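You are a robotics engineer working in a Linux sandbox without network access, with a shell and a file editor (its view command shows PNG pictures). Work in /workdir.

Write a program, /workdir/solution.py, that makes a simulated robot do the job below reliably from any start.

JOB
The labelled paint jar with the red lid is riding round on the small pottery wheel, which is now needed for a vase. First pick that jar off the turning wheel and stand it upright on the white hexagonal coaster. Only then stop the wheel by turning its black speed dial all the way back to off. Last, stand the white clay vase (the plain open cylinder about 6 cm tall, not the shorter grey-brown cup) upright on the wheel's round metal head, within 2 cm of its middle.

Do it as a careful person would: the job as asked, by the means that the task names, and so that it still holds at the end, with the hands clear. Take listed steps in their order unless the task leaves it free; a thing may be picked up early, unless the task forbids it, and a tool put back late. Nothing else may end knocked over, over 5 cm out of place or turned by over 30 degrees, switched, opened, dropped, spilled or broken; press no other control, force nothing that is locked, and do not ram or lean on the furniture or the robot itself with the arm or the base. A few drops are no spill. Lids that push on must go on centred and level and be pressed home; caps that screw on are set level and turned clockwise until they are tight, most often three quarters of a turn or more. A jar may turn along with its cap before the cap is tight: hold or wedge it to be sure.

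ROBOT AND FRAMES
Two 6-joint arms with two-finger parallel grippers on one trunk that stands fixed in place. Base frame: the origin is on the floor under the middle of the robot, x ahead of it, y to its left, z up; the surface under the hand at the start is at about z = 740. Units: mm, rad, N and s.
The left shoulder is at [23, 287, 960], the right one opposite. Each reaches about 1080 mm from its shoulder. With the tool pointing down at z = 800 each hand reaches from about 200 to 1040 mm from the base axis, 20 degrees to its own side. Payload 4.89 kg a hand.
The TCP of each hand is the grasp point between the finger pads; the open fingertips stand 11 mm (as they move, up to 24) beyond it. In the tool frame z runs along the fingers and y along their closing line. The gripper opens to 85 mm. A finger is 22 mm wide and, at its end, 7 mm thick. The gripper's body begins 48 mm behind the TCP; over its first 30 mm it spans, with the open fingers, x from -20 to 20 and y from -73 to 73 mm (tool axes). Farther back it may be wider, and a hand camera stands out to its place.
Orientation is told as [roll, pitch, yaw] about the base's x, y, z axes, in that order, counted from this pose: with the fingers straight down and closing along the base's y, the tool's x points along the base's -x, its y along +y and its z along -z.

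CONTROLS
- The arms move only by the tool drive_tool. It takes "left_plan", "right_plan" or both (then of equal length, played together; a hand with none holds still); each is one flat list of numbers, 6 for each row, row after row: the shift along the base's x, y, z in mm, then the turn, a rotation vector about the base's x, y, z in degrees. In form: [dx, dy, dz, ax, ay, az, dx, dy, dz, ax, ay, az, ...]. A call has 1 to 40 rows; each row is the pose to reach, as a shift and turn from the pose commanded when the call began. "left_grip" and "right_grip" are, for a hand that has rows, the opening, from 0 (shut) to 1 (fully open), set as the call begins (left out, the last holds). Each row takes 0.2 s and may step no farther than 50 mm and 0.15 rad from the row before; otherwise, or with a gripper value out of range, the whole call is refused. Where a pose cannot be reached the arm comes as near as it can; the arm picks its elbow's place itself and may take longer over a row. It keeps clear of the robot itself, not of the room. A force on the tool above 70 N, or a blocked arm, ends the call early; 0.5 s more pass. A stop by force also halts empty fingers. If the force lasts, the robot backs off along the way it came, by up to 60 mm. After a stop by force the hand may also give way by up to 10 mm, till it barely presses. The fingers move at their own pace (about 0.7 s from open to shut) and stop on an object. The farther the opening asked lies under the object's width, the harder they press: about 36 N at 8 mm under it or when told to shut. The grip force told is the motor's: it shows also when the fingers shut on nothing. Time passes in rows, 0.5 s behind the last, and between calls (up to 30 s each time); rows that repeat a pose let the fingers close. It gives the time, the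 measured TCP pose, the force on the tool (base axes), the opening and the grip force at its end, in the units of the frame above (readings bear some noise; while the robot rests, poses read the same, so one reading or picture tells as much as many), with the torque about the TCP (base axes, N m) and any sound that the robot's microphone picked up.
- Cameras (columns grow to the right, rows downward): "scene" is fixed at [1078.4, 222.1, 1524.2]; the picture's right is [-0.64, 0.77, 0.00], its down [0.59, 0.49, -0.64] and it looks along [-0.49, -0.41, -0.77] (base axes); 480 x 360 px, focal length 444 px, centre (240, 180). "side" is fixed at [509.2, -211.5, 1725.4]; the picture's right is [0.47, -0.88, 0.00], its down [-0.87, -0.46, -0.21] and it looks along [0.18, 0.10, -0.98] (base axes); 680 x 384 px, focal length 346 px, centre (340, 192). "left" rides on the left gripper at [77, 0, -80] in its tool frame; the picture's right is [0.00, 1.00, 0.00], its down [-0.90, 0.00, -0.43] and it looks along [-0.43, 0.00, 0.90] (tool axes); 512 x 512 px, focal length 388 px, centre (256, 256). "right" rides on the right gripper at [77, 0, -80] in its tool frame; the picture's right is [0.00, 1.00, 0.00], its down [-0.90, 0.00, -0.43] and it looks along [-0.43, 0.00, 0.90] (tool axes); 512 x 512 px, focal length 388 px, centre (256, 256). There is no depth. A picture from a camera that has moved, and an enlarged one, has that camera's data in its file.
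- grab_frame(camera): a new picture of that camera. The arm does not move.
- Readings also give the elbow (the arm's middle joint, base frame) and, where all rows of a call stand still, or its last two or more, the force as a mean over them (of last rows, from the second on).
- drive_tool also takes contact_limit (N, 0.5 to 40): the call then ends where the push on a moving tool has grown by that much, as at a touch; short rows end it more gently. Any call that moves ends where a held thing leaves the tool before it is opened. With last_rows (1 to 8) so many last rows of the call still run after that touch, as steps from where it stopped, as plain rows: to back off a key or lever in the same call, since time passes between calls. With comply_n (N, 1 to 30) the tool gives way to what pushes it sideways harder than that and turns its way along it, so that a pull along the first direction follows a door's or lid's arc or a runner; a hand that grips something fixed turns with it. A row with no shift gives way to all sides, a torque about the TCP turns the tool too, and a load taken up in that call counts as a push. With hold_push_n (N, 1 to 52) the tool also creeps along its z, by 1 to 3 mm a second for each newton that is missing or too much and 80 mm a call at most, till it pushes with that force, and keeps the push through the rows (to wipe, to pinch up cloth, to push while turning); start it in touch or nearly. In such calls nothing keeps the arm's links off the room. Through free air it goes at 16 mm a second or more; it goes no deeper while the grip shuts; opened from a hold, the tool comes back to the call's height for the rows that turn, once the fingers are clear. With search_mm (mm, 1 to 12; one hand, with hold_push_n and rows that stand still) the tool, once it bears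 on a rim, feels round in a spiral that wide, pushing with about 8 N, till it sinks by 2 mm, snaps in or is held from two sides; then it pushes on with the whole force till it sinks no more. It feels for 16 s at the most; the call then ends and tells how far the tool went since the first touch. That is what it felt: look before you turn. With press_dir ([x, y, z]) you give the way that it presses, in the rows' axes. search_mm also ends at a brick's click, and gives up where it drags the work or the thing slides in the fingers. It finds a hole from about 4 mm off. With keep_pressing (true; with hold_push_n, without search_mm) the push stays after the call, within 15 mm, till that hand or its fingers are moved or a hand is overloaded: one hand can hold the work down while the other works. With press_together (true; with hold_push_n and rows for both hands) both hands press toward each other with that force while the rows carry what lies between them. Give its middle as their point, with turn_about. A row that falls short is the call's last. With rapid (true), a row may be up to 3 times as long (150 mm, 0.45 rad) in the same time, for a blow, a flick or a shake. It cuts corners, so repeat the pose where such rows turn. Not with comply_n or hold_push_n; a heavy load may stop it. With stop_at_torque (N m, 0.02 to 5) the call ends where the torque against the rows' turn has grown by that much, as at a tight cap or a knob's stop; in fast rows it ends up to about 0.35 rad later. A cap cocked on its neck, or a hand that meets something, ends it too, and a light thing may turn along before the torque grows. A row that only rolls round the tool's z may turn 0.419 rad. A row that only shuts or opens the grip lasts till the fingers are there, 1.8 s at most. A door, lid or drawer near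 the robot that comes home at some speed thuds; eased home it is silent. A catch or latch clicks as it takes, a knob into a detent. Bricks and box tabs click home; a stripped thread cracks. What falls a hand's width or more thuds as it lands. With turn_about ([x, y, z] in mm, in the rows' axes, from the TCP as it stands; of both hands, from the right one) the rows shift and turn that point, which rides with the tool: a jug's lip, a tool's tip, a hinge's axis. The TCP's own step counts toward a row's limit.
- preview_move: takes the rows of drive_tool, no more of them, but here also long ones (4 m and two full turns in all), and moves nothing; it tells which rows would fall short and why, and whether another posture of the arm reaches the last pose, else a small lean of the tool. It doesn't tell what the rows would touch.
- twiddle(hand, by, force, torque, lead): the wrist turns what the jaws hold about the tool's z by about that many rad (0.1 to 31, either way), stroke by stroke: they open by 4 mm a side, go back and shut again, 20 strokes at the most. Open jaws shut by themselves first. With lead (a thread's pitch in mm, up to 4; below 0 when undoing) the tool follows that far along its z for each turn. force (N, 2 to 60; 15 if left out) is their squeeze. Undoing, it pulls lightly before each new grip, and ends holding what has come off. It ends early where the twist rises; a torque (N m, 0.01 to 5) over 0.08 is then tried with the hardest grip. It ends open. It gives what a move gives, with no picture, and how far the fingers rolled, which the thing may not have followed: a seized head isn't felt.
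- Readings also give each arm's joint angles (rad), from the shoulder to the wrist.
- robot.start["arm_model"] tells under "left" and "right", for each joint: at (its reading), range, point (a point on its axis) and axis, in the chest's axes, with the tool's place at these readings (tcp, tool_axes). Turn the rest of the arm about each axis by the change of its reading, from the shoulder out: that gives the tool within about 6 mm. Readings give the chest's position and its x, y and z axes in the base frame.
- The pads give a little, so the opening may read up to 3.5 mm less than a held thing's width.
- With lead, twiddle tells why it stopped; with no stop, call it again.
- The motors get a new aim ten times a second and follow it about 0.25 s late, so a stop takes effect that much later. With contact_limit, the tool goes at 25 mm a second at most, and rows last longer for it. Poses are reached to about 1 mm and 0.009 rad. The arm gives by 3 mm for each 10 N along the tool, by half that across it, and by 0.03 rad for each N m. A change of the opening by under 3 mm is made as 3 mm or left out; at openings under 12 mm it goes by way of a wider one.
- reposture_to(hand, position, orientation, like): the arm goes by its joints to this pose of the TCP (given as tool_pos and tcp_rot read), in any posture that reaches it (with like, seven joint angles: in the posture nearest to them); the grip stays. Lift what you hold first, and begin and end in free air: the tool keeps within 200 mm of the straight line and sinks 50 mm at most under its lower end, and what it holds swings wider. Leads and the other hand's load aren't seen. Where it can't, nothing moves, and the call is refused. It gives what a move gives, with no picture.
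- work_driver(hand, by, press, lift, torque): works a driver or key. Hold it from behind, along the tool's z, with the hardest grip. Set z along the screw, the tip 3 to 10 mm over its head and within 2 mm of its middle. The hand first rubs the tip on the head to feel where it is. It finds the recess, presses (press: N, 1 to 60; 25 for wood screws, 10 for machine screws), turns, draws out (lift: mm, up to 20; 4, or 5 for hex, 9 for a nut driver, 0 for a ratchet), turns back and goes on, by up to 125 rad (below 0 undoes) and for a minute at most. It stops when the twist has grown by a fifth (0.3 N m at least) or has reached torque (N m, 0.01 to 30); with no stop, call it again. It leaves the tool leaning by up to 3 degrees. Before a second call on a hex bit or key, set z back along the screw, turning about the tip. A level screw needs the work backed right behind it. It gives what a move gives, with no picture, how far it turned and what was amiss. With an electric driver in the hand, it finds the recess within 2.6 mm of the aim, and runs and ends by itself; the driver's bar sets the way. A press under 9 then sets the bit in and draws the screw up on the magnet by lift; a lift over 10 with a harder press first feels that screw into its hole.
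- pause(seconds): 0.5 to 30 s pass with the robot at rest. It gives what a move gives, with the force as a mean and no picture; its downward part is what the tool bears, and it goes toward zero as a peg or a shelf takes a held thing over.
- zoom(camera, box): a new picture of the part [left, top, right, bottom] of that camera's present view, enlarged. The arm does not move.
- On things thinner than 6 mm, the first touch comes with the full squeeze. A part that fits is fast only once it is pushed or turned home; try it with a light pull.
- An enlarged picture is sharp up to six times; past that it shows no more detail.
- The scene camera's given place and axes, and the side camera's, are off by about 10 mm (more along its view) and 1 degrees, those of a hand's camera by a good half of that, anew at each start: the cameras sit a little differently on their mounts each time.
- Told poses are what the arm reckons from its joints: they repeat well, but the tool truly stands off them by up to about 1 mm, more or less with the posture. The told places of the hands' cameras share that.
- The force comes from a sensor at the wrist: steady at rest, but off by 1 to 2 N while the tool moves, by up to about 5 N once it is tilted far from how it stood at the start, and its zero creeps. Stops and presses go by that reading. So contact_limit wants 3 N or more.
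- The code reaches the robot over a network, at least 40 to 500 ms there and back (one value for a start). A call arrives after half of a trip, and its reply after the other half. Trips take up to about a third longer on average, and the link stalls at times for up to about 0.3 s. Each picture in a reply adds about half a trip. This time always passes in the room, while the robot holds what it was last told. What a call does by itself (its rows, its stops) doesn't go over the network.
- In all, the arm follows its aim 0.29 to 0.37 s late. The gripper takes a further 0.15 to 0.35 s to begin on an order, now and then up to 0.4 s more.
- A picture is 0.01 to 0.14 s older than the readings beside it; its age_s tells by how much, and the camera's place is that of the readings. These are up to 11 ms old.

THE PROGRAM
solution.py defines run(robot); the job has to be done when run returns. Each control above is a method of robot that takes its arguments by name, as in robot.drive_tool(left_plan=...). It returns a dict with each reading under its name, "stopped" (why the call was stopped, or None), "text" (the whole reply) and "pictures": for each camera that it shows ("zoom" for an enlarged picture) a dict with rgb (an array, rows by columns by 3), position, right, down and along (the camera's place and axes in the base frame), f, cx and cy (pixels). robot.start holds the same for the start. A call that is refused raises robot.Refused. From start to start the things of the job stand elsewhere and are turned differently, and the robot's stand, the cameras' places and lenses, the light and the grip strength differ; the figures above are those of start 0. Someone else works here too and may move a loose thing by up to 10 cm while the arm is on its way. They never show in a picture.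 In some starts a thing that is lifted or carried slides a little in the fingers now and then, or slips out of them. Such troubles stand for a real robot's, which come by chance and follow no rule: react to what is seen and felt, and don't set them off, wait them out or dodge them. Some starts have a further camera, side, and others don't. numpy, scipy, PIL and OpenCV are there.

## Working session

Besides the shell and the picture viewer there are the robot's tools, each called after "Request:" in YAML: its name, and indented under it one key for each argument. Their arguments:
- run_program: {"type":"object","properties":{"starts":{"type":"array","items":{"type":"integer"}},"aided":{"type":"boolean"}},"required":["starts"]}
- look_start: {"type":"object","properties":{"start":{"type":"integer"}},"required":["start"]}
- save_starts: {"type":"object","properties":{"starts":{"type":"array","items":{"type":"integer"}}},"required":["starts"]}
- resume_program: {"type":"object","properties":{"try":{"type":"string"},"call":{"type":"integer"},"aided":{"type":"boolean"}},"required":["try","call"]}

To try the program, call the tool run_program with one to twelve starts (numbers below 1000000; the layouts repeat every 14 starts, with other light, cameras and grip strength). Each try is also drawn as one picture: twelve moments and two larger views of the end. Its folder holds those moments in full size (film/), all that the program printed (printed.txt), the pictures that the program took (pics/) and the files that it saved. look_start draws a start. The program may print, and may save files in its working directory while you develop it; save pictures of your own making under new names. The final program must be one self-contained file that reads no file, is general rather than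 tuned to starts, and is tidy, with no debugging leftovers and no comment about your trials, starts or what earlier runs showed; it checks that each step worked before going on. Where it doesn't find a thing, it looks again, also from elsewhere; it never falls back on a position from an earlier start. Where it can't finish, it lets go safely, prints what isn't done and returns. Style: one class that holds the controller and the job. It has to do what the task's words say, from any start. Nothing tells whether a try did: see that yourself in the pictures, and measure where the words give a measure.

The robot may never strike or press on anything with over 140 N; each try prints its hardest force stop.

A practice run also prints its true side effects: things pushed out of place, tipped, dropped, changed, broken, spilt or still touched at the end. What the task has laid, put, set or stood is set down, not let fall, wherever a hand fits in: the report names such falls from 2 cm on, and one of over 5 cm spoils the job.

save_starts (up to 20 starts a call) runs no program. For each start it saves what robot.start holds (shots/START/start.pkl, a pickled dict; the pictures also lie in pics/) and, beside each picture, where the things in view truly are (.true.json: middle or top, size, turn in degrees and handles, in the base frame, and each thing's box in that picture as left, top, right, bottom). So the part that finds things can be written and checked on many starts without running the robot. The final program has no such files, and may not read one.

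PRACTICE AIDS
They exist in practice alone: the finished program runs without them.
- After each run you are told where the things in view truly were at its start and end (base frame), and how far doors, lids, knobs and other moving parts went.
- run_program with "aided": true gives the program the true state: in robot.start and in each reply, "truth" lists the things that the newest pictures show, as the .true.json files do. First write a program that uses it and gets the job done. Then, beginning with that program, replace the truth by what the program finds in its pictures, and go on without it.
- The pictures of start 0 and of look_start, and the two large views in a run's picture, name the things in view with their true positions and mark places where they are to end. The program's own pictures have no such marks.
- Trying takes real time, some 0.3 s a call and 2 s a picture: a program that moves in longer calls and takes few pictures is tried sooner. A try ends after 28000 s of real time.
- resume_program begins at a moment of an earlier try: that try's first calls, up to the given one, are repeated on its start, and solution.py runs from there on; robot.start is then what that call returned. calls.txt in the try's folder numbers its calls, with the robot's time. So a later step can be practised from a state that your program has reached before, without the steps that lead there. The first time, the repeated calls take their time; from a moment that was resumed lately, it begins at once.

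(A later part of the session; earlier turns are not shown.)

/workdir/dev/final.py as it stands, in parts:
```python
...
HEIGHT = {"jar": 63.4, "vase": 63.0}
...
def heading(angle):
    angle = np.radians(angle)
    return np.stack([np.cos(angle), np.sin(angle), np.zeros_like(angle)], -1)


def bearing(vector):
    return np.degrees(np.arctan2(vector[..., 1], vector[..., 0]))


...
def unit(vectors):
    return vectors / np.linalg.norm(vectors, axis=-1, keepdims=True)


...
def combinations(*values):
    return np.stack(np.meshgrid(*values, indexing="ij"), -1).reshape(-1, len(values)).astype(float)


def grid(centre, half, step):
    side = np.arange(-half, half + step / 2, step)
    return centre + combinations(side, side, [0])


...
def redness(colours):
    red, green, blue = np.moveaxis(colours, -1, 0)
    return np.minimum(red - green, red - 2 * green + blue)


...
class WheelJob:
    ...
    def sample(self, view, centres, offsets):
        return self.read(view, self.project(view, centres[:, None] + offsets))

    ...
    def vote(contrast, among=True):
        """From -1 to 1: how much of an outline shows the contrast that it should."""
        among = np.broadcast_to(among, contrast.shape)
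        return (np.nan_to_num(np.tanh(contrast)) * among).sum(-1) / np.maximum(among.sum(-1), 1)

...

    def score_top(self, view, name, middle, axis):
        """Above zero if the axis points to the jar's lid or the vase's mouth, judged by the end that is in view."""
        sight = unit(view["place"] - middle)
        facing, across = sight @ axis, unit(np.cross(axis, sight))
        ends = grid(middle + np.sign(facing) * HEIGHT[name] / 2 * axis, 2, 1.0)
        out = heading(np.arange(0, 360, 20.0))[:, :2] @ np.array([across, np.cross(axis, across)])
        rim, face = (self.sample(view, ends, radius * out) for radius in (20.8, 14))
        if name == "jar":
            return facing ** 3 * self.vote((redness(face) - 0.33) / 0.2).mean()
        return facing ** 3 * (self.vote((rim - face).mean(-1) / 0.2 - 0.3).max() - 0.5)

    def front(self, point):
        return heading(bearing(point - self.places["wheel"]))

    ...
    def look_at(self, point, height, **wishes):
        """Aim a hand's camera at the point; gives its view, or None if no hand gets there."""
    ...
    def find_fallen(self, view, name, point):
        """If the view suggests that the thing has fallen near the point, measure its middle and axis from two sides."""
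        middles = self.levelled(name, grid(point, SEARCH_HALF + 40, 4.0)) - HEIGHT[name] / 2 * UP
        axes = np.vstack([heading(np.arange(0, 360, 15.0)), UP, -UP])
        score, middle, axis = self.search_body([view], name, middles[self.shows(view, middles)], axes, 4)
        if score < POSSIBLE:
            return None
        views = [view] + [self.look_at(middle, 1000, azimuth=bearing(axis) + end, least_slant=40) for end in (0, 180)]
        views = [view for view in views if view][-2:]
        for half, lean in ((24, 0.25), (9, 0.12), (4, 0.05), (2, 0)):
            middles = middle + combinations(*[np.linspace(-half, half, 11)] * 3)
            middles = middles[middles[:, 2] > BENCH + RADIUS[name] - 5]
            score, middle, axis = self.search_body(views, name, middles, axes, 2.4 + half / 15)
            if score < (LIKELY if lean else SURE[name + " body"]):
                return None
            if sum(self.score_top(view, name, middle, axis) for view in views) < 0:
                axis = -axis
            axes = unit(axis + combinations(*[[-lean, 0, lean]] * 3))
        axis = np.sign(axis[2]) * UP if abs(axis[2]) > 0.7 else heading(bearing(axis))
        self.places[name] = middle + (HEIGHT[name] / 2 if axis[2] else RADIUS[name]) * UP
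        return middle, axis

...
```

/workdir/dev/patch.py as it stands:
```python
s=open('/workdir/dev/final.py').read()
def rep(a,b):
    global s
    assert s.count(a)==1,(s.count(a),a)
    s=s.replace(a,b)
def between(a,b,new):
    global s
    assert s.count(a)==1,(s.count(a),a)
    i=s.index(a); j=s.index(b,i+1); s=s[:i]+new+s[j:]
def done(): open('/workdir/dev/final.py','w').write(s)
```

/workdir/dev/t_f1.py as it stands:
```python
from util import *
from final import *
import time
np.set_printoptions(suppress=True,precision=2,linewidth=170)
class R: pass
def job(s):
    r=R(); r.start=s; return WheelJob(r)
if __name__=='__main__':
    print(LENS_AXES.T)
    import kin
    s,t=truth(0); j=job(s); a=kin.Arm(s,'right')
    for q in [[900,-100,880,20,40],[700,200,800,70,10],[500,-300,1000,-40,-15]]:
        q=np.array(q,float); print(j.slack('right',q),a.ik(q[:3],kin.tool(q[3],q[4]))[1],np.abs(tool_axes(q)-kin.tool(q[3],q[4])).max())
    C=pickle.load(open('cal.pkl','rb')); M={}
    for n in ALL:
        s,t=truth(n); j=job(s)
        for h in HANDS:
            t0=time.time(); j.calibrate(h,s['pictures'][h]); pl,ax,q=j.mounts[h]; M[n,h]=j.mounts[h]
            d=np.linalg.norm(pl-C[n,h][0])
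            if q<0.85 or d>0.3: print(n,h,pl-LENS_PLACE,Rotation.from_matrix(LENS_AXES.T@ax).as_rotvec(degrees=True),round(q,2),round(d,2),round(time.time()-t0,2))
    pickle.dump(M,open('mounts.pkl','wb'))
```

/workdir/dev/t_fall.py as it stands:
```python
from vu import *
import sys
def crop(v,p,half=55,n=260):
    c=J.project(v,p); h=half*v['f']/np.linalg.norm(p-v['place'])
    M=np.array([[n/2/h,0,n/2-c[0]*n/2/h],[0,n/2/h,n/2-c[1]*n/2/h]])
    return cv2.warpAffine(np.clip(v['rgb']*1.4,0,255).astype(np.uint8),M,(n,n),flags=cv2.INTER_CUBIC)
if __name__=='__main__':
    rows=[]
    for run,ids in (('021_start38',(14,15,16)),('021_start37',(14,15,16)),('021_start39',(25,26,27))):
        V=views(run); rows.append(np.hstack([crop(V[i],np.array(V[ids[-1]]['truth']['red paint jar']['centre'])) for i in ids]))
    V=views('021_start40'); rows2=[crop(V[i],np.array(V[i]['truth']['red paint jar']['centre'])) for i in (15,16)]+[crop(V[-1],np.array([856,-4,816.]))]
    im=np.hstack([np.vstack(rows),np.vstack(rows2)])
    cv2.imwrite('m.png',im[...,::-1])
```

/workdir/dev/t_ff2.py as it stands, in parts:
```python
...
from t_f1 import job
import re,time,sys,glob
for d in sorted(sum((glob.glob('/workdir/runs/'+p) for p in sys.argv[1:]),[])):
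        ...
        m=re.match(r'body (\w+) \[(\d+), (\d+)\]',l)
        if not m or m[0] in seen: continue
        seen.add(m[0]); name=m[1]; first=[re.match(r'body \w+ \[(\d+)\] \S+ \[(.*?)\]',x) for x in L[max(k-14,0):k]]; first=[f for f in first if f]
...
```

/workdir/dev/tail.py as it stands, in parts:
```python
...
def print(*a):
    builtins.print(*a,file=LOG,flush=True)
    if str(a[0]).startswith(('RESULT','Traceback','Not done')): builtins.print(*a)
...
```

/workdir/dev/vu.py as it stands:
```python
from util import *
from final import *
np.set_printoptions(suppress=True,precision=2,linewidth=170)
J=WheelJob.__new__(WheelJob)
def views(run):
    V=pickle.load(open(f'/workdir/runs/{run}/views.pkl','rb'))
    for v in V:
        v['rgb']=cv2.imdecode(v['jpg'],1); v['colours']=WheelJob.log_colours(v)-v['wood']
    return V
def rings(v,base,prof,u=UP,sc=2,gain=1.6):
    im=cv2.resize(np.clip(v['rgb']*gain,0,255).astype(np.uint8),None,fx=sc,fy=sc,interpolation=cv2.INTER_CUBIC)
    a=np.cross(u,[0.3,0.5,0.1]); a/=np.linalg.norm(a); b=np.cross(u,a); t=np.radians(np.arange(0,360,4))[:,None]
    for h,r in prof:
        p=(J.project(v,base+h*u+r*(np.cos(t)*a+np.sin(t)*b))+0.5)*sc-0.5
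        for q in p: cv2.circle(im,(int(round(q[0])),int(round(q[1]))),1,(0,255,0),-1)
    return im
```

View /workdir/dev/m.png

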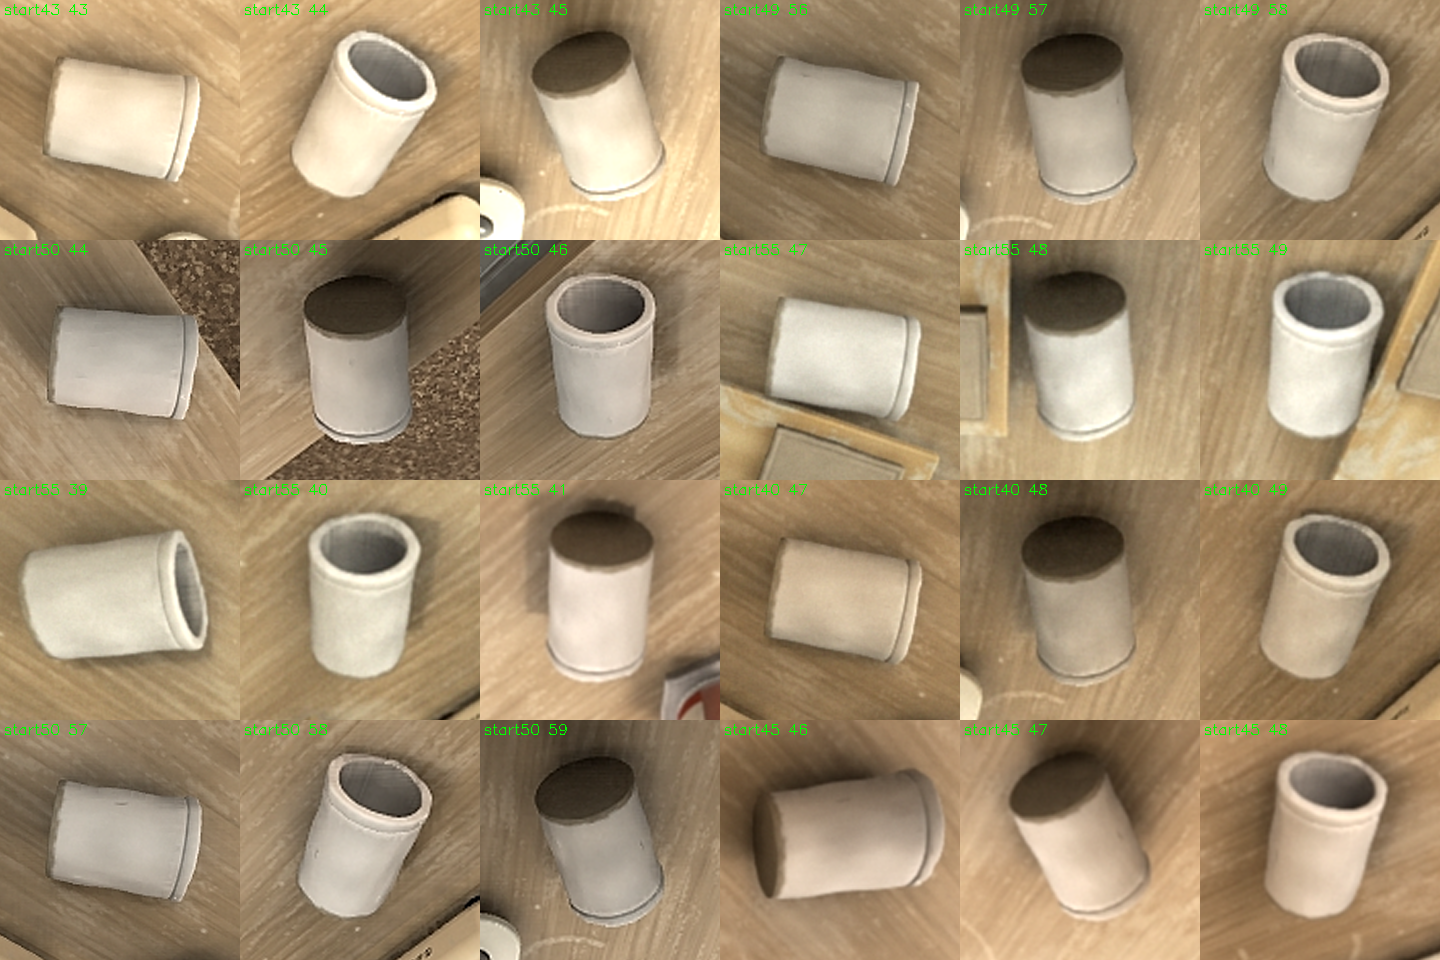

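```bash
cd /workdir/dev; cat > p9.py <<'EOF'
from patch import *
between('''        ends = grid(middle + np.sign''','''    def front(''','''        ends = grid(middle + np.sign(facing) * HEIGHT[name] / 2 * axis, 2, 1.0)
        out = heading(np.arange(0, 360, 20.0))[:, :2] @ np.array([across, np.cross(axis, across)])
        face = self.sample(view, ends, 14 * out)
        mark = (redness(face) - 0.33) / 0.2 if name == "jar" else (face[..., 2] - face[..., 0] - 0.15) / 0.1
        return facing ** 3 * self.vote(mark).mean()

''')
rep("""axis points to the jar's lid or the vase's mouth, judged by the end that is in view.""","""axis points to the jar's red lid or the vase's grey mouth, by the end that is in view.""")
done()
EOF
python p9.py; cat >> t_ff2.py <<'EOF'
        if name=='vase' and r is not None:
            o=[]
            for i in ids[1:]:
                v=V[i]; f=unit(v['place']-r[0])@r[1]; p=j.sample(v,grid(r[0]+np.sign(f)*31.5*r[1],4,2.0),0)[:,0]; o.append((round(f,1),round(float(np.median(p[:,2]-p[:,0])),2)))
            print('        vase faces',o)
EOF
python t_ff2.py '022*' '023_start4[567]' '025*' 2>&1 | grep vase | grep -v other | sed 's/np.float64//g' | cut -c5-130 
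```

```text
start38 vase [50, 51, 52] TRUE [0.99, 0.87, 0.94, 0.84, 0.84] None [-0.6   0.76 -0.26] [0. 0. 0.]
start40 vase [42, 43, 44] TRUE [0.9, 0.88, 0.94, 0.95, 0.97] [2.1 1.5 1.9] [0.98 0.21 0.05] [0. 0. 0.]
    vase faces [((0.4), 0.31), ((-0.6), -0.01)]
start40 vase [47, 48, 49] TRUE [0.99, 0.88, 0.92, 0.92, 0.95] [2.1 3.5 1.1] [0.36 0.93 0.05] [0. 0. 0.]
    vase faces [((-0.6), -0.0), ((0.6), 0.31)]
start45 vase [46, 47, 48] TRUE [0.91, 0.92, 0.94, 0.96, 0.97] [-0.4  3.2 -1.1] [-0.14  0.99  0.05] [0. 0. 0.]
    vase faces [((-0.6), -0.0), ((0.6), 0.29)]
start46 vase [37, 38, 39] TRUE [0.85, 0.92, 0.94, 0.97, 0.97] [-0.1  1.7  2.9] [-0.45  0.89  0.1 ] [0. 0. 0.]
    vase faces [((-0.6), -0.11), ((0.3), 0.19)]
start43 vase [39, 40, 41] TRUE [0.64, 0.99, 0.99, 0.99, 0.99] [0.9 0.4 0.5] [-0.55  0.84 -0.05] [0. 0. 0.]
    vase faces [((-0.4), -0.01), ((0.6), 0.25)]
start43 vase [43, 44, 45] TRUE [0.99, 0.92, 0.96, 0.96, 0.97] [ 0.3  2.2 -1.1] [0.36 0.93 0.05] [0. 0. 0.]
    vase faces [((0.6), 0.31), ((-0.6), -0.02)]
start49 vase [47, 47, 48] TRUE [0.94, 0.98, 1.0, 1.0, 1.0] [-0.2 -0.1  1.3] [0.61 0.8  0.  ] [0. 0. 0.]
    vase faces [((-0.4), 0.06), ((-0.4), -0.01)]
start49 vase [52, 53, 54] TRUE [0.99, 0.89, 0.94, 0.97, 0.97] [2.1 1.1 1.3] [0.37 0.93 0.06] [0. 0. 0.]
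    vase faces [((0.6), 0.25), ((-0.6), -0.02)]
start49 vase [56, 57, 58] TRUE [1.0, 0.88, 0.93, 0.98, 0.98] [0.7 2.9 0.3] [0.42 0.9  0.1 ] [0. 0. 0.]
    vase faces [((-0.6), -0.01), ((0.6), 0.25)]
start50 vase [34, 35, 36] TRUE [0.96, 0.85, 0.91, 0.94, 0.95] [-0.2  1.6  2.9] [-0.18  0.98  0.05] [0. 0. 0.]
    vase faces [((-0.6), -0.05), ((0.1), 0.0)]
start50 vase [37, 38, 39] TRUE [0.99, 0.9, 0.93, 0.96, 0.98] [-1.2  2.   3.1] [-0.09  0.99  0.05] [0. 0. 0.]
    vase faces [((-0.6), -0.04), ((0.6), 0.22)]
start50 vase [44, 45, 46] TRUE [1.0, 0.96, 0.9, 0.94, 0.95] [0.4 1.6 1.1] [0.   1.   0.06] [0. 0. 0.]
    vase faces [((-0.6), -0.04), ((0.6), 0.22)]
start50 vase [48, 49, 50] TRUE [0.99, 0.95, 0.88, 0.87, 0.87] [ 1.   5.  -0.1] [-0.05  0.05  1.  ] [0. 0. 0.]
    vase faces [((0.8), 0.24), ((0.8), 0.26)]
start50 vase [52, 53, 54] TRUE [0.99, 0.9, 0.92, 0.92, 0.95] [0.2 2.  2.9] [0.63 0.77 0.05] [0. 0. 0.]
    vase faces [((-0.6), -0.02), ((0.5), 0.21)]
start50 vase [57, 58, 59] TRUE [0.99, 0.91, 0.94, 0.95, 0.97] [-0.1  3.7  2.5] [0.39 0.92 0.07] [0. 0. 0.]
    vase faces [((0.6), 0.21), ((-0.6), -0.02)]
start50 vase [64, 65, 66] TRUE [0.86, 0.99, 0.97, 0.98, 0.98] [0.4 2.1 3.5] [0.51 0.86 0.06] [0. 0. 0.]
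    vase faces [((0.6), 0.21), ((-0.6), 0.02)]
start55 vase [39, 40, 41] TRUE [1.0, 0.93, 0.95, 0.99, 0.99] [ 1.2  2.6 -0.3] [0.   0.99 0.1 ] [0. 0. 0.]
    vase faces [((0.6), 0.28), ((-0.6), -0.11)]
start55 vase [43, 44, 45] TRUE [0.98, 0.9, 0.96, 0.98, 0.99] [ 1.4  2.2 -0.9] [0.05 0.99 0.1 ] [0. 0. 0.]
    vase faces [((-0.6), -0.09), ((0.6), 0.28)]
start55 vase [47, 48, 49] TRUE [1.0, 0.94, 0.93, 0.92, 0.92] [1.2 6.3 2.3] [-0.25 -0.31  0.92] [0. 0. 0.]
    vase faces [((0.8), 0.32), ((0.8), 0.33)]
start55 vase [56, 57, 58] TRUE [0.96, 0.98, 1.0, 1.0, 1.0] [-1.4 -0.7  0.9] [0.57 0.82 0.  ] [0. 0. 0.]
    vase faces [((-0.3), -0.08), ((-0.4), -0.06)]
```

```bash
cd /workdir/dev; python t_ff2.py '021*' '022*' '023*' '025*' 2>&1 | grep "jar \[" | cut -c1-150 > j0.txt; cat > p9.py <<'EOF'
from patch import *
rep('''        views = [view] + [self.look_at(middle, 1000, azimuth=bearing(axis) + end, least_slant=40) for end in (0, 180)]
        views = [view for view in views if view][-2:]
''','''        slanted = (self.look_at(middle, 1000, azimuth=bearing(axis) + end, least_slant=40) for end in (0, 180))
        views = list(filter(None, slanted))
        if len(views) < 2 or score > 0.85:
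            views.append(view)
''')
done()
EOF
python p9.py; sed -i 's/for i in ids\[1:\]:$/for i in ids[1:] if 0 else []:/' t_ff2.py; sed -i "s/print('        vase faces',o)/pass/" t_ff2.py; python t_ff2.py '021*' '022*' '023*' '025*' 2>&1 > a.txt; grep vase a.txt | grep -v other | cut -c5-120; grep vase a.txt | grep other | grep -v None; echo; grep "jar \[" a.txt > j1.txt;  paste <(sed -e 's/^0//' -e 's/start//' -e 's/TRUE//' j0.txt | sed 's/\(\] \[[^]]*\]\) \[[^]]*\] \[[^]]*\]$/\1/') <(sed 's/.*\] \(TRUE\|other\)//' j1.txt) | sed 's/  */ /g' | cut -c1-200
```

```text
Still running in the background as job /tmp/bash_jobs.1000/3a83a713bf3b (pid 7992).
```

```bash
cat /tmp/bash_jobs.1000/3a83a713bf3b/stdout /tmp/bash_jobs.1000/3a83a713bf3b/stderr
```

```text
start38 vase [50, 51, 52] TRUE [0.99, 0.91, 0.95, 0.87, 0.87] [ 6.5 -4.4 -2.5] [-0.58  0.75 -0.32] [0. 0. 0.]
start40 vase [42, 43, 44] TRUE [0.9, 0.92, 0.94, 0.97, 0.98] [2.3 1.7 1.7] [0.98 0.21 0.05] [0. 0. 0.]
start40 vase [47, 48, 49] TRUE [0.99, 0.92, 0.94, 0.95, 0.96] [1.7 2.3 2.3] [0.37 0.93 0.05] [0. 0. 0.]
start45 vase [46, 47, 48] TRUE [0.91, 0.94, 0.95, 0.97, 0.97] [-2.   2.6 -2.1] [-0.08  1.    0.05] [0. 0. 0.]
start46 vase [37, 38, 39] TRUE [0.85, 0.92, 0.94, 0.97, 0.97] [-0.1  1.7  2.9] [-0.45  0.89  0.1 ] [0. 0. 0.]
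start43 vase [39, 40, 41] TRUE [0.64, 0.99, 0.99, 0.99, 0.99] [0.9 0.4 0.5] [-0.55  0.84 -0.05] [0. 0. 0.]
start43 vase [43, 44, 45] TRUE [0.99, 0.91, 0.97, 0.97, 0.98] [ 0.3  1.8 -0.3] [0.36 0.93 0.07] [0. 0. 0.]
start49 vase [47, 47, 48] TRUE [0.94, 0.98, 1.0, 1.0, 1.0] [ 2.2  1.3 -2.5] [0.59 0.81 0.05] [0. 0. 0.]
start49 vase [52, 53, 54] TRUE [0.99, 0.93, 0.95, 0.98, 0.98] [2.1 1.1 1.3] [0.37 0.93 0.06] [0. 0. 0.]
start49 vase [56, 57, 58] TRUE [1.0, 0.9, 0.96, 0.97, 0.98] [0.3 0.9 2.7] [0.43 0.9  0.06] [0. 0. 0.]
start50 vase [34, 35, 36] TRUE [0.96, 0.87, 0.94, 0.96, 0.97] [-0.4  1.4  3.1] [-0.19  0.98  0.05] [0. 0. 0.]
start50 vase [37, 38, 39] TRUE [0.99, 0.93, 0.94, 0.97, 0.98] [-2.   0.6  3.5] [-0.13  0.99  0.05] [0. 0. 0.]
start50 vase [44, 45, 46] TRUE [1.0, 0.97, 0.94, 0.96, 0.97] [0.4 1.6 1.1] [0.   1.   0.06] [0. 0. 0.]
start50 vase [48, 49, 50] TRUE [0.99, 0.93, 0.94, 0.97, 0.97] [-0.4  2.6  2.3] [0.   1.   0.06] [0. 0. 0.]
start50 vase [52, 53, 54] TRUE [0.99, 0.93, 0.95, 0.95, 0.96] [1.  2.  1.7] [0.65 0.76 0.05] [0. 0. 0.]
start50 vase [57, 58, 59] TRUE [0.99, 0.91, 0.96, 0.96, 0.97] [-0.3  1.9  3.5] [0.4  0.91 0.05] [0. 0. 0.]
start50 vase [64, 65, 66] TRUE [0.86, 0.92, 0.95, 0.95, 0.97] [2.  2.9 0.5] [0.51 0.86 0.05] [0. 0. 0.]
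start55 vase [39, 40, 41] TRUE [1.0, 0.95, 0.97, 0.99, 0.99] [1.2 1.  0.5] [0.   1.   0.06] [0. 0. 0.]
start55 vase [43, 44, 45] TRUE [0.98, 0.93, 0.97, 0.98, 0.99] [ 1.   2.2 -0.7] [0.05 0.99 0.1 ] [0. 0. 0.]
start55 vase [47, 48, 49] TRUE [1.0, 0.93, 0.97, 0.98, 0.99] [ 1.6  1.9 -0.3] [0.54 0.84 0.07] [0. 0. 0.]
start55 vase [56, 57, 58] TRUE [0.96, 0.97, 1.0, 1.0, 1.0] [-1.  -0.3  0.9] [0.56 0.83 0.  ] [0. 0. 0.]

21_37 jar [14, 15, 16] [0.94, 0.93, 0.94, 0.96, 0.96] [ 1.8 -0.7 -2.7]	 [0.94, 0.92, 0.93, 0.93, 0.94] [ 2.2 -1.9 -3.3] [-0.68 -0.74 0. ] [-0.67 -0.74 0. ]
21_37 jar [18, 19, 20] [0.95, 0.94, 0.94, 0.95, 0.95] [ 2.7 -0.9 -2.6]	 [0.95, 0.94, 0.93, 0.93, 0.94] [ 2.5 -1.7 -3.6] [-0.68 -0.73 -0.05] [-0.63 -0.78 -0.04]
21_37 jar [22, 23, 24] [0.94, 0.94, 0.94, 0.96, 0.96] [ 3. -0.8 -2.6]	 [0.94, 0.94, 0.94, 0.93, 0.93] [ 2.2 -2. -3.4] [-0.69 -0.72 -0.05] [-0.63 -0.74 -0.04]
21_37 jar [26, 27, 28] [0.95, 0.94, 0.95, 0.96, 0.96] [ 2.6 -0.8 -1.8]	 [0.95, 0.94, 0.94, 0.93, 0.94] [ 1.8 -1.2 -2.2] [-0.68 -0.73 -0.05] [-0.67 -0.74 -0.04]
21_37 jar [30, 31, 32] [0.94, 0.94, 0.94, 0.95, 0.95] [ 2.4 -1. -2. ]	 [0.94, 0.94, 0.93, 0.93, 0.93] [ 1.8 -0.6 -2.4] [-0.65 -0.76 -0.06] [-0.67 -0.74 -0.04]
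21_37 jar [34, 35, 36] [0.95, 0.94, 0.94, 0.95, 0.95] [ 2.2 -0.8 -1.4]	 [0.95, 0.94, 0.93, 0.93, 0.94] [ 1.8 -2. -3. ] [-0.68 -0.73 -0.05] [-0.67 -0.74 -0.04]
21_37 jar [38, 39, 40] [0.94, 0.94, 0.96, 0.95, 0.95] [ 2.7 -0.6 -1.6]	 [0.94, 0.94, 0.94, 0.93, 0.94] [ 2.3 -1.2 -3.4] [-0.68 -0.73 -0.05] [-0.67 -0.74 -0.04]
21_38 jar [14, 15, 16] [0.89, 0.93, 0.94, 0.95, 0.95] [-2.3 -4.8 -4.8]	 [0.89, 0.9, 0.93, 0.94, 0.94] [-1.5 -6.4 -4.8] [0.3 0.95 0. ] [ 0.33 0.93 -0.04]
21_39 jar [14, 15, 16] [0.95, 0.93, 0.94, 0.95, 0.95] [ 0.7 1.6 -1.1]	 [0.95, 0.93, 0.94, 0.95, 0.95] [ 0.7 0.8 -1.5] [-1. 0. 0.] [-1. -0.04 0. ]
21_39 jar [25, 26, 27] [0.95, 0.9, 0.95, 0.95, 0.96] [-1.3 1.8 -0.4]	 [0.95, 0.9, 0.95, 0.95, 0.97] [-1.3 1.4 -0.2] [-0.98 -0.12 0.19] [-0.96 -0.07 0.07]
21_39 jar [30, 31, 32] [0.97, 0.91, 0.93, 0.93, 0.93] [-1.1 1.6 0.2]	 [0.97, 0.92, 0.93, 0.94, 0.94] [-0.7 -0.4 1. ] [-0.99 -0.11 0.12] [-1. -0.07 0.07]
21_39 jar [35, 36, 37] [0.95, 0.84, 0.9, 0.92, 0.92] [-0.9 -0.1 0.3]	 [0.95, 0.89, 0.9, 0.93, 0.94] [-0.7 -1.3 1.7] [-0.98 -0.06 0.17] [-1. -0.11 0.11]
21_39 jar [39, 40, 41] [0.95, 0.85, 0.93, 0.93, 0.93] [ 1.3 -1.2 2.3]	 [0.95, 0.88, 0.93, 0.95, 0.95] [-0.3 -0.4 1.5] [-0.99 -0.1 0.1 ] [-1. -0.15 0.11]
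21_39 jar [43, 44, 45] [0.97, 0.96, 0.97, 0.98, 0.98] [ 1.9 -1.6 -2.1]	 [0.97, 0.97, 0.97, 0.97, 0.97] [ 1.1 -0.2 0.1] [-0.98 -0.2 0.07] [-0.96 -0.19 0.11]
21_39 jar [47, 48, 49] [0.94, 0.96, 0.97, 0.98, 0.98] [ 0.3 -1.6 -0.7]	 [0.94, 0.96, 0.97, 0.98, 0.98] [ 0.5 -0.8 -1.3] [-0.98 -0.19 0. ] [-1. -0.19 0.11]
21_39 jar [51, 52, 53] [0.95, 0.95, 0.96, 0.97, 0.97] [-0.6 -1.8 -0.3]	 [0.95, 0.96, 0.97, 0.97, 0.97] [ 1. -1.4 -1.1] [-0.97 -0.21 0.09] [-0.96 -0.22 0.11]
21_40 jar [14, 15, 16] [0.61, 0.9, 0.94, 0.94, 0.95] [ 1.3 0.8 -2.2]	 [0.61, 0.9, 0.94, 0.94, 0.95] [ 1.3 0.8 -2.2] [ 0. -0.05 1. ] [0. 0. 1.]
22_38 jar [21, 22, 23] [0.96, 0.95, 0.97, 0.97, 0.97] [ 5.3 -4.8 -5. ]	 [0.96, 0.95, 0.95, 0.95, 0.96] [ 3.1 -2.6 -7.4] [-0.7 0.7 0.15] [-0.7 0.74 -0.04]
22_38 jar [25, 26, 27] [0.89, 0.93, 0.95, 0.96, 0.96] [ 1. -1. -4.8]	 [0.89, 0.89, 0.95, 0.95, 0.95] [ 0.8 1.2 -4.8] [-0.38 0.92 0. ] [-0.37 0.93 -0.04]
22_39 jar [14, 15, 16] [0.8, 0.76, 0.81, 0.84, 0.85] [-0. 5.7 0.1]	 [0.8, 0.76, 0.81, 0.84, 0.85] [-0. 5.7 0.1] [-0.2 -0.52 -0.83] [-0.22 -0.22 -0.93]
22_39 jar [17, 18, 19] [0.92, 0.73, 0.82, 0.84, 0.84] [1.4 2.1 5.5]	 [0.92, 0.79, 0.87, 0.85, 0.85] [0.8 1.9 5.1] [-0.24 -0.29 -0.93] [-0.22 -0.22 -0.93]
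22_39 jar [25, 26, 27] other [0.56, 0.69, 0.69, 0.68, 0.67] None [-0.18 0. -0.98] [-0.22 -0.22 -0.93]	 [0.56, 0.69, 0.69, 0.68, 0.67] None [-0.18 0. -0.98] [-0.22 -0.22 -0.93]
22_39 jar [36, 37, 38] [0.82, 0.69, 0.84, 0.84, 0.85] [ 0.8 -2.4 0.9]	 [0.82, 0.69, 0.84, 0.84, 0.85] [ 0.8 -2.4 0.9] [-0.29 -0.22 -0.93] [-0.22 -0.22 -0.93]
22_39 jar [39, 40, 41] [0.8, 0.71, 0.83, 0.86, 0.85] [ 1.2 -1.8 1.3]	 [0.8, 0.71, 0.83, 0.86, 0.85] [ 1.2 -1.8 1.3] [-0.33 -0.2 -0.92] [-0.22 -0.22 -0.93]
22_39 jar [44, 45, 46] [0.89, 0.75, 0.83, 0.84, 0.85] [2. 2.4 5.3]	 [0.89, 0.78, 0.85, 0.85, 0.86] [2.4 2. 5.1] [-0.28 -0.23 -0.93] [-0.22 -0.22 -0.93]
22_39 jar [47, 48, 49] [0.84, 0.76, 0.86, 0.86, 0.85] [1.6 1.6 5.1]	 [0.84, 0.76, 0.86, 0.86, 0.85] [1.6 1.6 5.1] [-0.23 -0.28 -0.93] [-0.22 -0.22 -0.93]
22_39 jar [55, 56, 57] [0.49, 0.64, 0.69, 0.71, 0.71] None [-0.11 -0.23 -0.97] [-0.22 -0.22 -0.96]	 [0.49, 0.64, 0.69, 0.71, 0.71] None [-0.11 -0.23 -0.97] [-0.22 -0.22 -0.96]
22_39 jar [58, 59, 60] [0.78, 0.62, 0.8, 0.81, 0.82] [3.6 3.6 9.3]	 [0.78, 0.62, 0.8, 0.81, 0.82] [3.6 3.6 9.3] [-0.33 -0.13 -0.94] [-0.22 -0.22 -0.96]
22_40 jar [14, 15, 16] [0.91, 0.94, 0.95, 0.96, 0.96] [ 1.4 -2.4 -4.9]	 [0.91, 0.92, 0.92, 0.94, 0.95] [ 1.2 -3. -4.1] [-0.26 0.96 -0.05] [-0.19 1. 0. ]
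22_40 jar [25, 26, 27] [0.91, 0.91, 0.92, 0.93, 0.94] [ 2.3 -3.4 -3.1]	 [0.91, 0.9, 0.91, 0.91, 0.92] [ 1.5 -1.8 -3.1] [-0.74 0.67 -0.05] [-0.7 0.7 0. ]
23_42 jar [14, 15, 16] [0.96, 0.92, 0.96, 0.96, 0.96] [-0.4 1.3 0.6]	 [0.96, 0.92, 0.96, 0.95, 0.96] [0. 1.3 0.6] [-0.83 0.5 0.23] [-0.85 0.52 0.07]
23_42 jar [25, 26, 27] [0.91, 0.93, 0.95, 0.95, 0.95] [ 3.7 -3. -0.2]	 [0.91, 0.91, 0.94, 0.94, 0.95] [ 1.9 -1.2 1. ] [-0.6 0.8 -0.05] [-0.63 0.78 -0.04]
23_42 jar [29, 30, 31] [0.95, 0.92, 0.94, 0.95, 0.95] [ 2.7 -3. 2. ]	 [0.95, 0.9, 0.92, 0.93, 0.93] [ 2.3 -1.4 2.2] [-0.63 0.77 -0.05] [-0.67 0.74 -0.04]
23_42 jar [33, 34, 35] [0.91, 0.91, 0.91, 0.91, 0.92] [ 1.7 -4.3 -0.8]	 [0.91, 0.89, 0.89, 0.89, 0.89] [ 0.5 -2.1 -1.4] [-0.26 0.96 -0.05] [-0.26 0.96 -0.04]
23_43 jar [14, 15, 16] [0.97, 0.95, 0.95, 0.95, 0.95] [ 1.5 -2.1 -1.6]	 [0.97, 0.95, 0.95, 0.95, 0.95] [ 1.1 -1.3 -2.4] [-0.71 0.71 0. ] [-0.7 0.7 -0.04]
23_43 jar [18, 19, 20] [0.96, 0.93, 0.94, 0.94, 0.95] [ 0.1 -4.7 -4. ]	 [0.96, 0.93, 0.93, 0.94, 0.93] [-0.1 1.1 -4.8] [-0.25 0.97 0. ] [-0.26 0.96 -0.04]
23_43 jar [22, 23, 24] [0.86, 0.94, 0.93, 0.95, 0.95] [ 0.3 -1.2 -3. ]	 [0.86, 0.91, 0.93, 0.93, 0.93] [ 0.1 0. -3.8] [-0.17 0.98 0.05] [-0.11 1. -0.04]
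23_44 jar [21, 22, 23] [0.87, 0.88, 0.91, 0.91, 0.91] [-0.9 -6.8 -2.2]	 [0.87, 0.85, 0.89, 0.89, 0.89] [ 2.3 -0.4 -4.8] [0.38 0.93 0. ] [ 0.41 0.93 -0.04]
23_45 jar [20, 21, 22] [0.9, 0.96, 0.96, 0.96, 0.97] [-0.6 0.9 -3. ]	 [0.9, 0.94, 0.95, 0.95, 0.95] [ 0.2 0.9 -4. ] [-0.94 0.34 -0.05] [-0.93 0.37 -0.04]
23_45 jar [32, 33, 34] [0.95, 0.86, 0.9, 0.92, 0.92] [-0.3 -0.8 -6. ]	 [0.95, 0.89, 0.92, 0.93, 0.93] [ 0.5 -0.4 -5.6] [-0.21 -0.93 0.3 ] [-0.19 -0.96 0.07]
23_46 jar [21, 22, 23] [0.89, 0.9, 0.9, 0.92, 0.91] [-0.5 1.5 -4.4]	 [0.89, 0.9, 0.9, 0.91, 0.91] [-0.1 0.5 -4.4] [-0.3 -0.95 0.13] [-0.37 -0.93 -0.04]
23_47 jar [21, 22, 23] [0.73, 0.92, 0.93, 0.94, 0.94] [-0.5 -0.7 -0.6]	 [0.73, 0.92, 0.93, 0.94, 0.94] [-0.5 -0.7 -0.6] [ 0.05 -0.05 1. ] [0. 0. 1.]
25_43 jar [14, 15, 16] [0.78, 0.9, 0.85, 0.85, 0.85] [-1.1 0.1 8.4]	 [0.78, 0.9, 0.85, 0.85, 0.85] [-1.1 0.1 8.4] [ 0. -0.1 -0.99] [ 0. 0. -1.]
25_43 jar [18, 19, 20] [0.86, 0.93, 0.95, 0.95, 0.95] [-0.2 0.6 -4.8]	 [0.86, 0.9, 0.93, 0.93, 0.94] [ 0. -0. -4.] [-0.58 0.81 -0.05] [-0.59 0.78 -0.04]
25_48 jar [14, 15, 16] [0.9, 0.95, 0.98, 0.98, 0.98] [ 2.6 1.5 -1.1]	 [0.9, 0.94, 0.97, 0.98, 0.98] [ 3. 1.9 -0.3] [-0.92 -0.39 -0.07] [-0.93 -0.37 0. ]
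25_49 jar [14, 15, 16] [0.74, 0.92, 0.95, 0.97, 0.97] [ 0.4 0.7 -2.7]	 [0.74, 0.92, 0.95, 0.97, 0.97] [ 0.4 0.7 -2.7] [-0.59 0.8 0.1 ] [-0.52 0.85 0. ]
25_49 jar [27, 27, 28] [0.75, 0.76, 0.8, 0.85, 0.85] [-0.5 -3. 2.4]	 [0.75, 0.76, 0.8, 0.85, 0.85] [-0.5 -3. 2.4] [ 0.32 0.38 -0.87] [ 0.33 0.33 -0.89]
25_49 jar [30, 31, 32] [0.95, 0.89, 0.9, 0.9, 0.91] [-1.8 -2.4 -2.2]	 [0.95, 0.9, 0.9, 0.9, 0.91] [-0.8 -2.2 -3. ] [ 0.37 0.93 -0.07] [ 0.33 0.93 -0.04]
25_50 jar [15, 16, 17] [0.68, 0.85, 0.93, 0.94, 0.94] [0.3 1. 0.6]	 [0.68, 0.85, 0.93, 0.94, 0.94] [0.3 1. 0.6] [ 0. -0.05 1. ] [0. 0. 1.]
25_55 jar [15, 16, 17] [0.95, 0.9, 0.95, 0.95, 0.95] [ 1.2 1.8 -4. ]	 [0.95, 0.88, 0.94, 0.94, 0.94] [ 0.4 2.6 -4.8] [-0.91 0.4 0.11] [-0.89 0.41 0.04]
```

```bash
cd /workdir/dev; cat > t_v4.py <<'EOF'
from t_fall import *
V=views('022_start38'); t=np.array(V[52]['truth']['dry clay vase']['centre']); ims=[]
for k in (50,51,52):
    v=V[k]; im=crop(v,t,half=55,n=300); ims.append(im)
    for a in (np.array([.62,-.78,0]),np.array([-.62,.78,0])):
        f=unit(v['place']-t)@a; p=J.sample(v,grid(t+np.sign(f)*31.5*a,4,2.0),0)[:,0]; print(k,a,round(f,2),np.median(p,0),J.score_top(v,'vase',t,a))
cv2.imwrite('m.png',np.hstack(ims)[...,::-1])
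EOF
python t_v4.py
```

```text
50 [ 0.62 -0.78  0.  ] -0.07 [-0.13 -0.15 -0.19] 0.00027393745647069444
50 [-0.62  0.78  0.  ] 0.07 [-0.13 -0.15 -0.19] -0.00027393745711207647
51 [ 0.62 -0.78  0.  ] -0.62 [-0.5  -0.45 -0.42] 0.16166409398417386
51 [-0.62  0.78  0.  ] 0.62 [-0.5  -0.45 -0.42] -0.16166409602848333
52 [ 0.62 -0.78  0.  ] 0.61 [-1.38 -1.31 -1.28] -0.10090177310660682
52 [-0.62  0.78  0.  ] -0.61 [-1.38 -1.31 -1.28] 0.10090177261778394
```

View /workdir/dev/m.png

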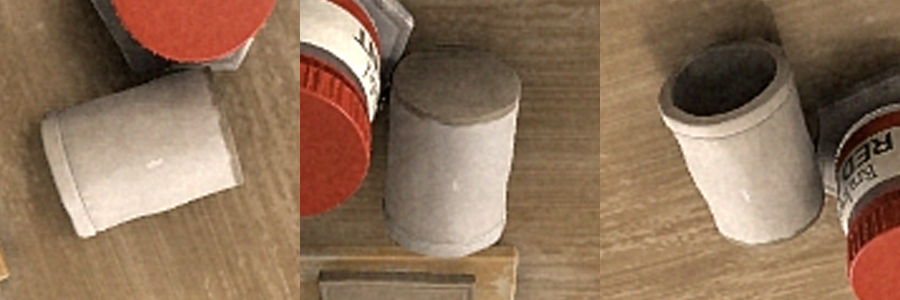

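```bash
cd /workdir/dev; cat > p9.py <<'EOF'
from patch import *
between('''    def score_top(''','''    def front(''','''    def score_lid(self, view, middle, axis):
        """Above zero if the axis points to the jar's lid, judged by the end that is in view."""
        sight = unit(view["place"] - middle)
        facing, across = sight @ axis, unit(np.cross(axis, sight))
        ends = grid(middle + np.sign(facing) * HEIGHT["jar"] / 2 * axis, 2, 1.0)
        out = heading(np.arange(0, 360, 20.0))[:, :2] @ np.array([across, np.cross(axis, across)])
        return facing ** 3 * self.vote((redness(self.sample(view, ends, 14 * out)) - 0.33) / 0.2).mean()

''')
rep('''            if sum(self.score_top(view, name, middle, axis) for view in views) < 0:
                axis = -axis
            axes = unit(axis + combinations(*[[-lean, 0, lean]] * 3))
''','''            if name == "jar" and sum(self.score_lid(view, middle, axis) for view in views) < 0:
                axis = -axis
            axes = unit(axis + np.unique(combinations(*[[-lean, 0, lean]] * 3), axis=0))
            if name == "vase":
                axes = np.vstack([axes, -axes])
''')
done()
EOF
python p9.py; sed -i 's/^        if not m or m\[0\] in seen: continue/        if not m or m[0] in seen or m[1]!=os.environ.get("ONLY",m[1]): continue/; s/^import re,time,sys,glob/import re,time,sys,glob,os/' t_ff2.py; nproc; (ONLY=vase python t_ff2.py '022*' '023_start4[56]' > a1.txt & ONLY=vase python t_ff2.py '025_start4*' > a2.txt & ONLY=vase python t_ff2.py '025_start5*' > a3.txt; wait); cat a1.txt a2.txt a3.txt | cut -c5-120
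```

```text
2
start38 vase [50, 51, 52] TRUE [0.99, 0.91, 0.95, 0.93, 0.92] [ 3.7 -1.2  0.7] [ 0.59 -0.78  0.19] [0. 0. 0.]
start40 vase [42, 43, 44] TRUE [0.9, 0.92, 0.94, 0.97, 0.98] [2.3 1.7 1.7] [0.98 0.21 0.05] [0. 0. 0.]
start40 vase [47, 48, 49] TRUE [0.99, 0.92, 0.94, 0.95, 0.96] [1.7 2.3 2.3] [0.37 0.93 0.05] [0. 0. 0.]
start45 vase [46, 47, 48] TRUE [0.91, 0.94, 0.95, 0.97, 0.97] [-2.   2.6 -2.1] [-0.08  1.    0.05] [0. 0. 0.]
start46 vase [37, 38, 39] TRUE [0.85, 0.92, 0.94, 0.97, 0.97] [-0.1  1.7  2.9] [-0.45  0.89  0.1 ] [0. 0. 0.]
start43 vase [39, 40, 41] TRUE [0.64, 0.99, 0.99, 0.99, 0.99] [0.9 0.4 0.5] [-0.55  0.84 -0.05] [0. 0. 0.]
start43 vase [43, 44, 45] TRUE [0.99, 0.91, 0.97, 0.97, 0.98] [ 0.3  1.8 -0.3] [0.36 0.93 0.07] [0. 0. 0.]
start49 vase [47, 47, 48] TRUE [0.94, 0.98, 1.0, 1.0, 1.0] [ 2.2  1.3 -2.5] [0.59 0.81 0.05] [0. 0. 0.]
start49 vase [52, 53, 54] TRUE [0.99, 0.93, 0.95, 0.98, 0.98] [2.1 1.1 1.3] [0.37 0.93 0.06] [0. 0. 0.]
start49 vase [56, 57, 58] TRUE [1.0, 0.9, 0.96, 0.97, 0.98] [0.3 0.9 2.7] [0.43 0.9  0.06] [0. 0. 0.]
start50 vase [34, 35, 36] TRUE [0.96, 0.87, 0.94, 0.96, 0.97] [-0.4  1.4  3.1] [-0.19  0.98  0.05] [0. 0. 0.]
start50 vase [37, 38, 39] TRUE [0.99, 0.93, 0.94, 0.97, 0.98] [-2.   0.6  3.5] [-0.13  0.99  0.05] [0. 0. 0.]
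start50 vase [44, 45, 46] TRUE [1.0, 0.97, 0.94, 0.96, 0.97] [0.4 1.6 1.1] [0.   1.   0.06] [0. 0. 0.]
start50 vase [48, 49, 50] TRUE [0.99, 0.93, 0.94, 0.97, 0.97] [-0.4  2.6  2.3] [0.   1.   0.06] [0. 0. 0.]
start50 vase [52, 53, 54] TRUE [0.99, 0.93, 0.95, 0.95, 0.96] [1.  2.  1.7] [0.65 0.76 0.05] [0. 0. 0.]
start50 vase [57, 58, 59] TRUE [0.99, 0.91, 0.96, 0.96, 0.97] [-0.3  1.9  3.5] [0.4  0.91 0.05] [0. 0. 0.]
start50 vase [64, 65, 66] TRUE [0.86, 0.92, 0.95, 0.95, 0.97] [2.  2.9 0.5] [0.51 0.86 0.05] [0. 0. 0.]
start55 vase [39, 40, 41] TRUE [1.0, 0.95, 0.97, 0.99, 0.99] [1.2 1.  0.5] [0.   1.   0.06] [0. 0. 0.]
start55 vase [43, 44, 45] TRUE [0.98, 0.93, 0.97, 0.98, 0.99] [ 1.   2.2 -0.7] [0.05 0.99 0.1 ] [0. 0. 0.]
start55 vase [47, 48, 49] TRUE [1.0, 0.93, 0.97, 0.98, 0.99] [ 1.6  1.9 -0.3] [0.54 0.84 0.07] [0. 0. 0.]
start55 vase [56, 57, 58] TRUE [0.96, 0.97, 1.0, 1.0, 1.0] [-1.  -0.3  0.9] [0.56 0.83 0.  ] [0. 0. 0.]
```

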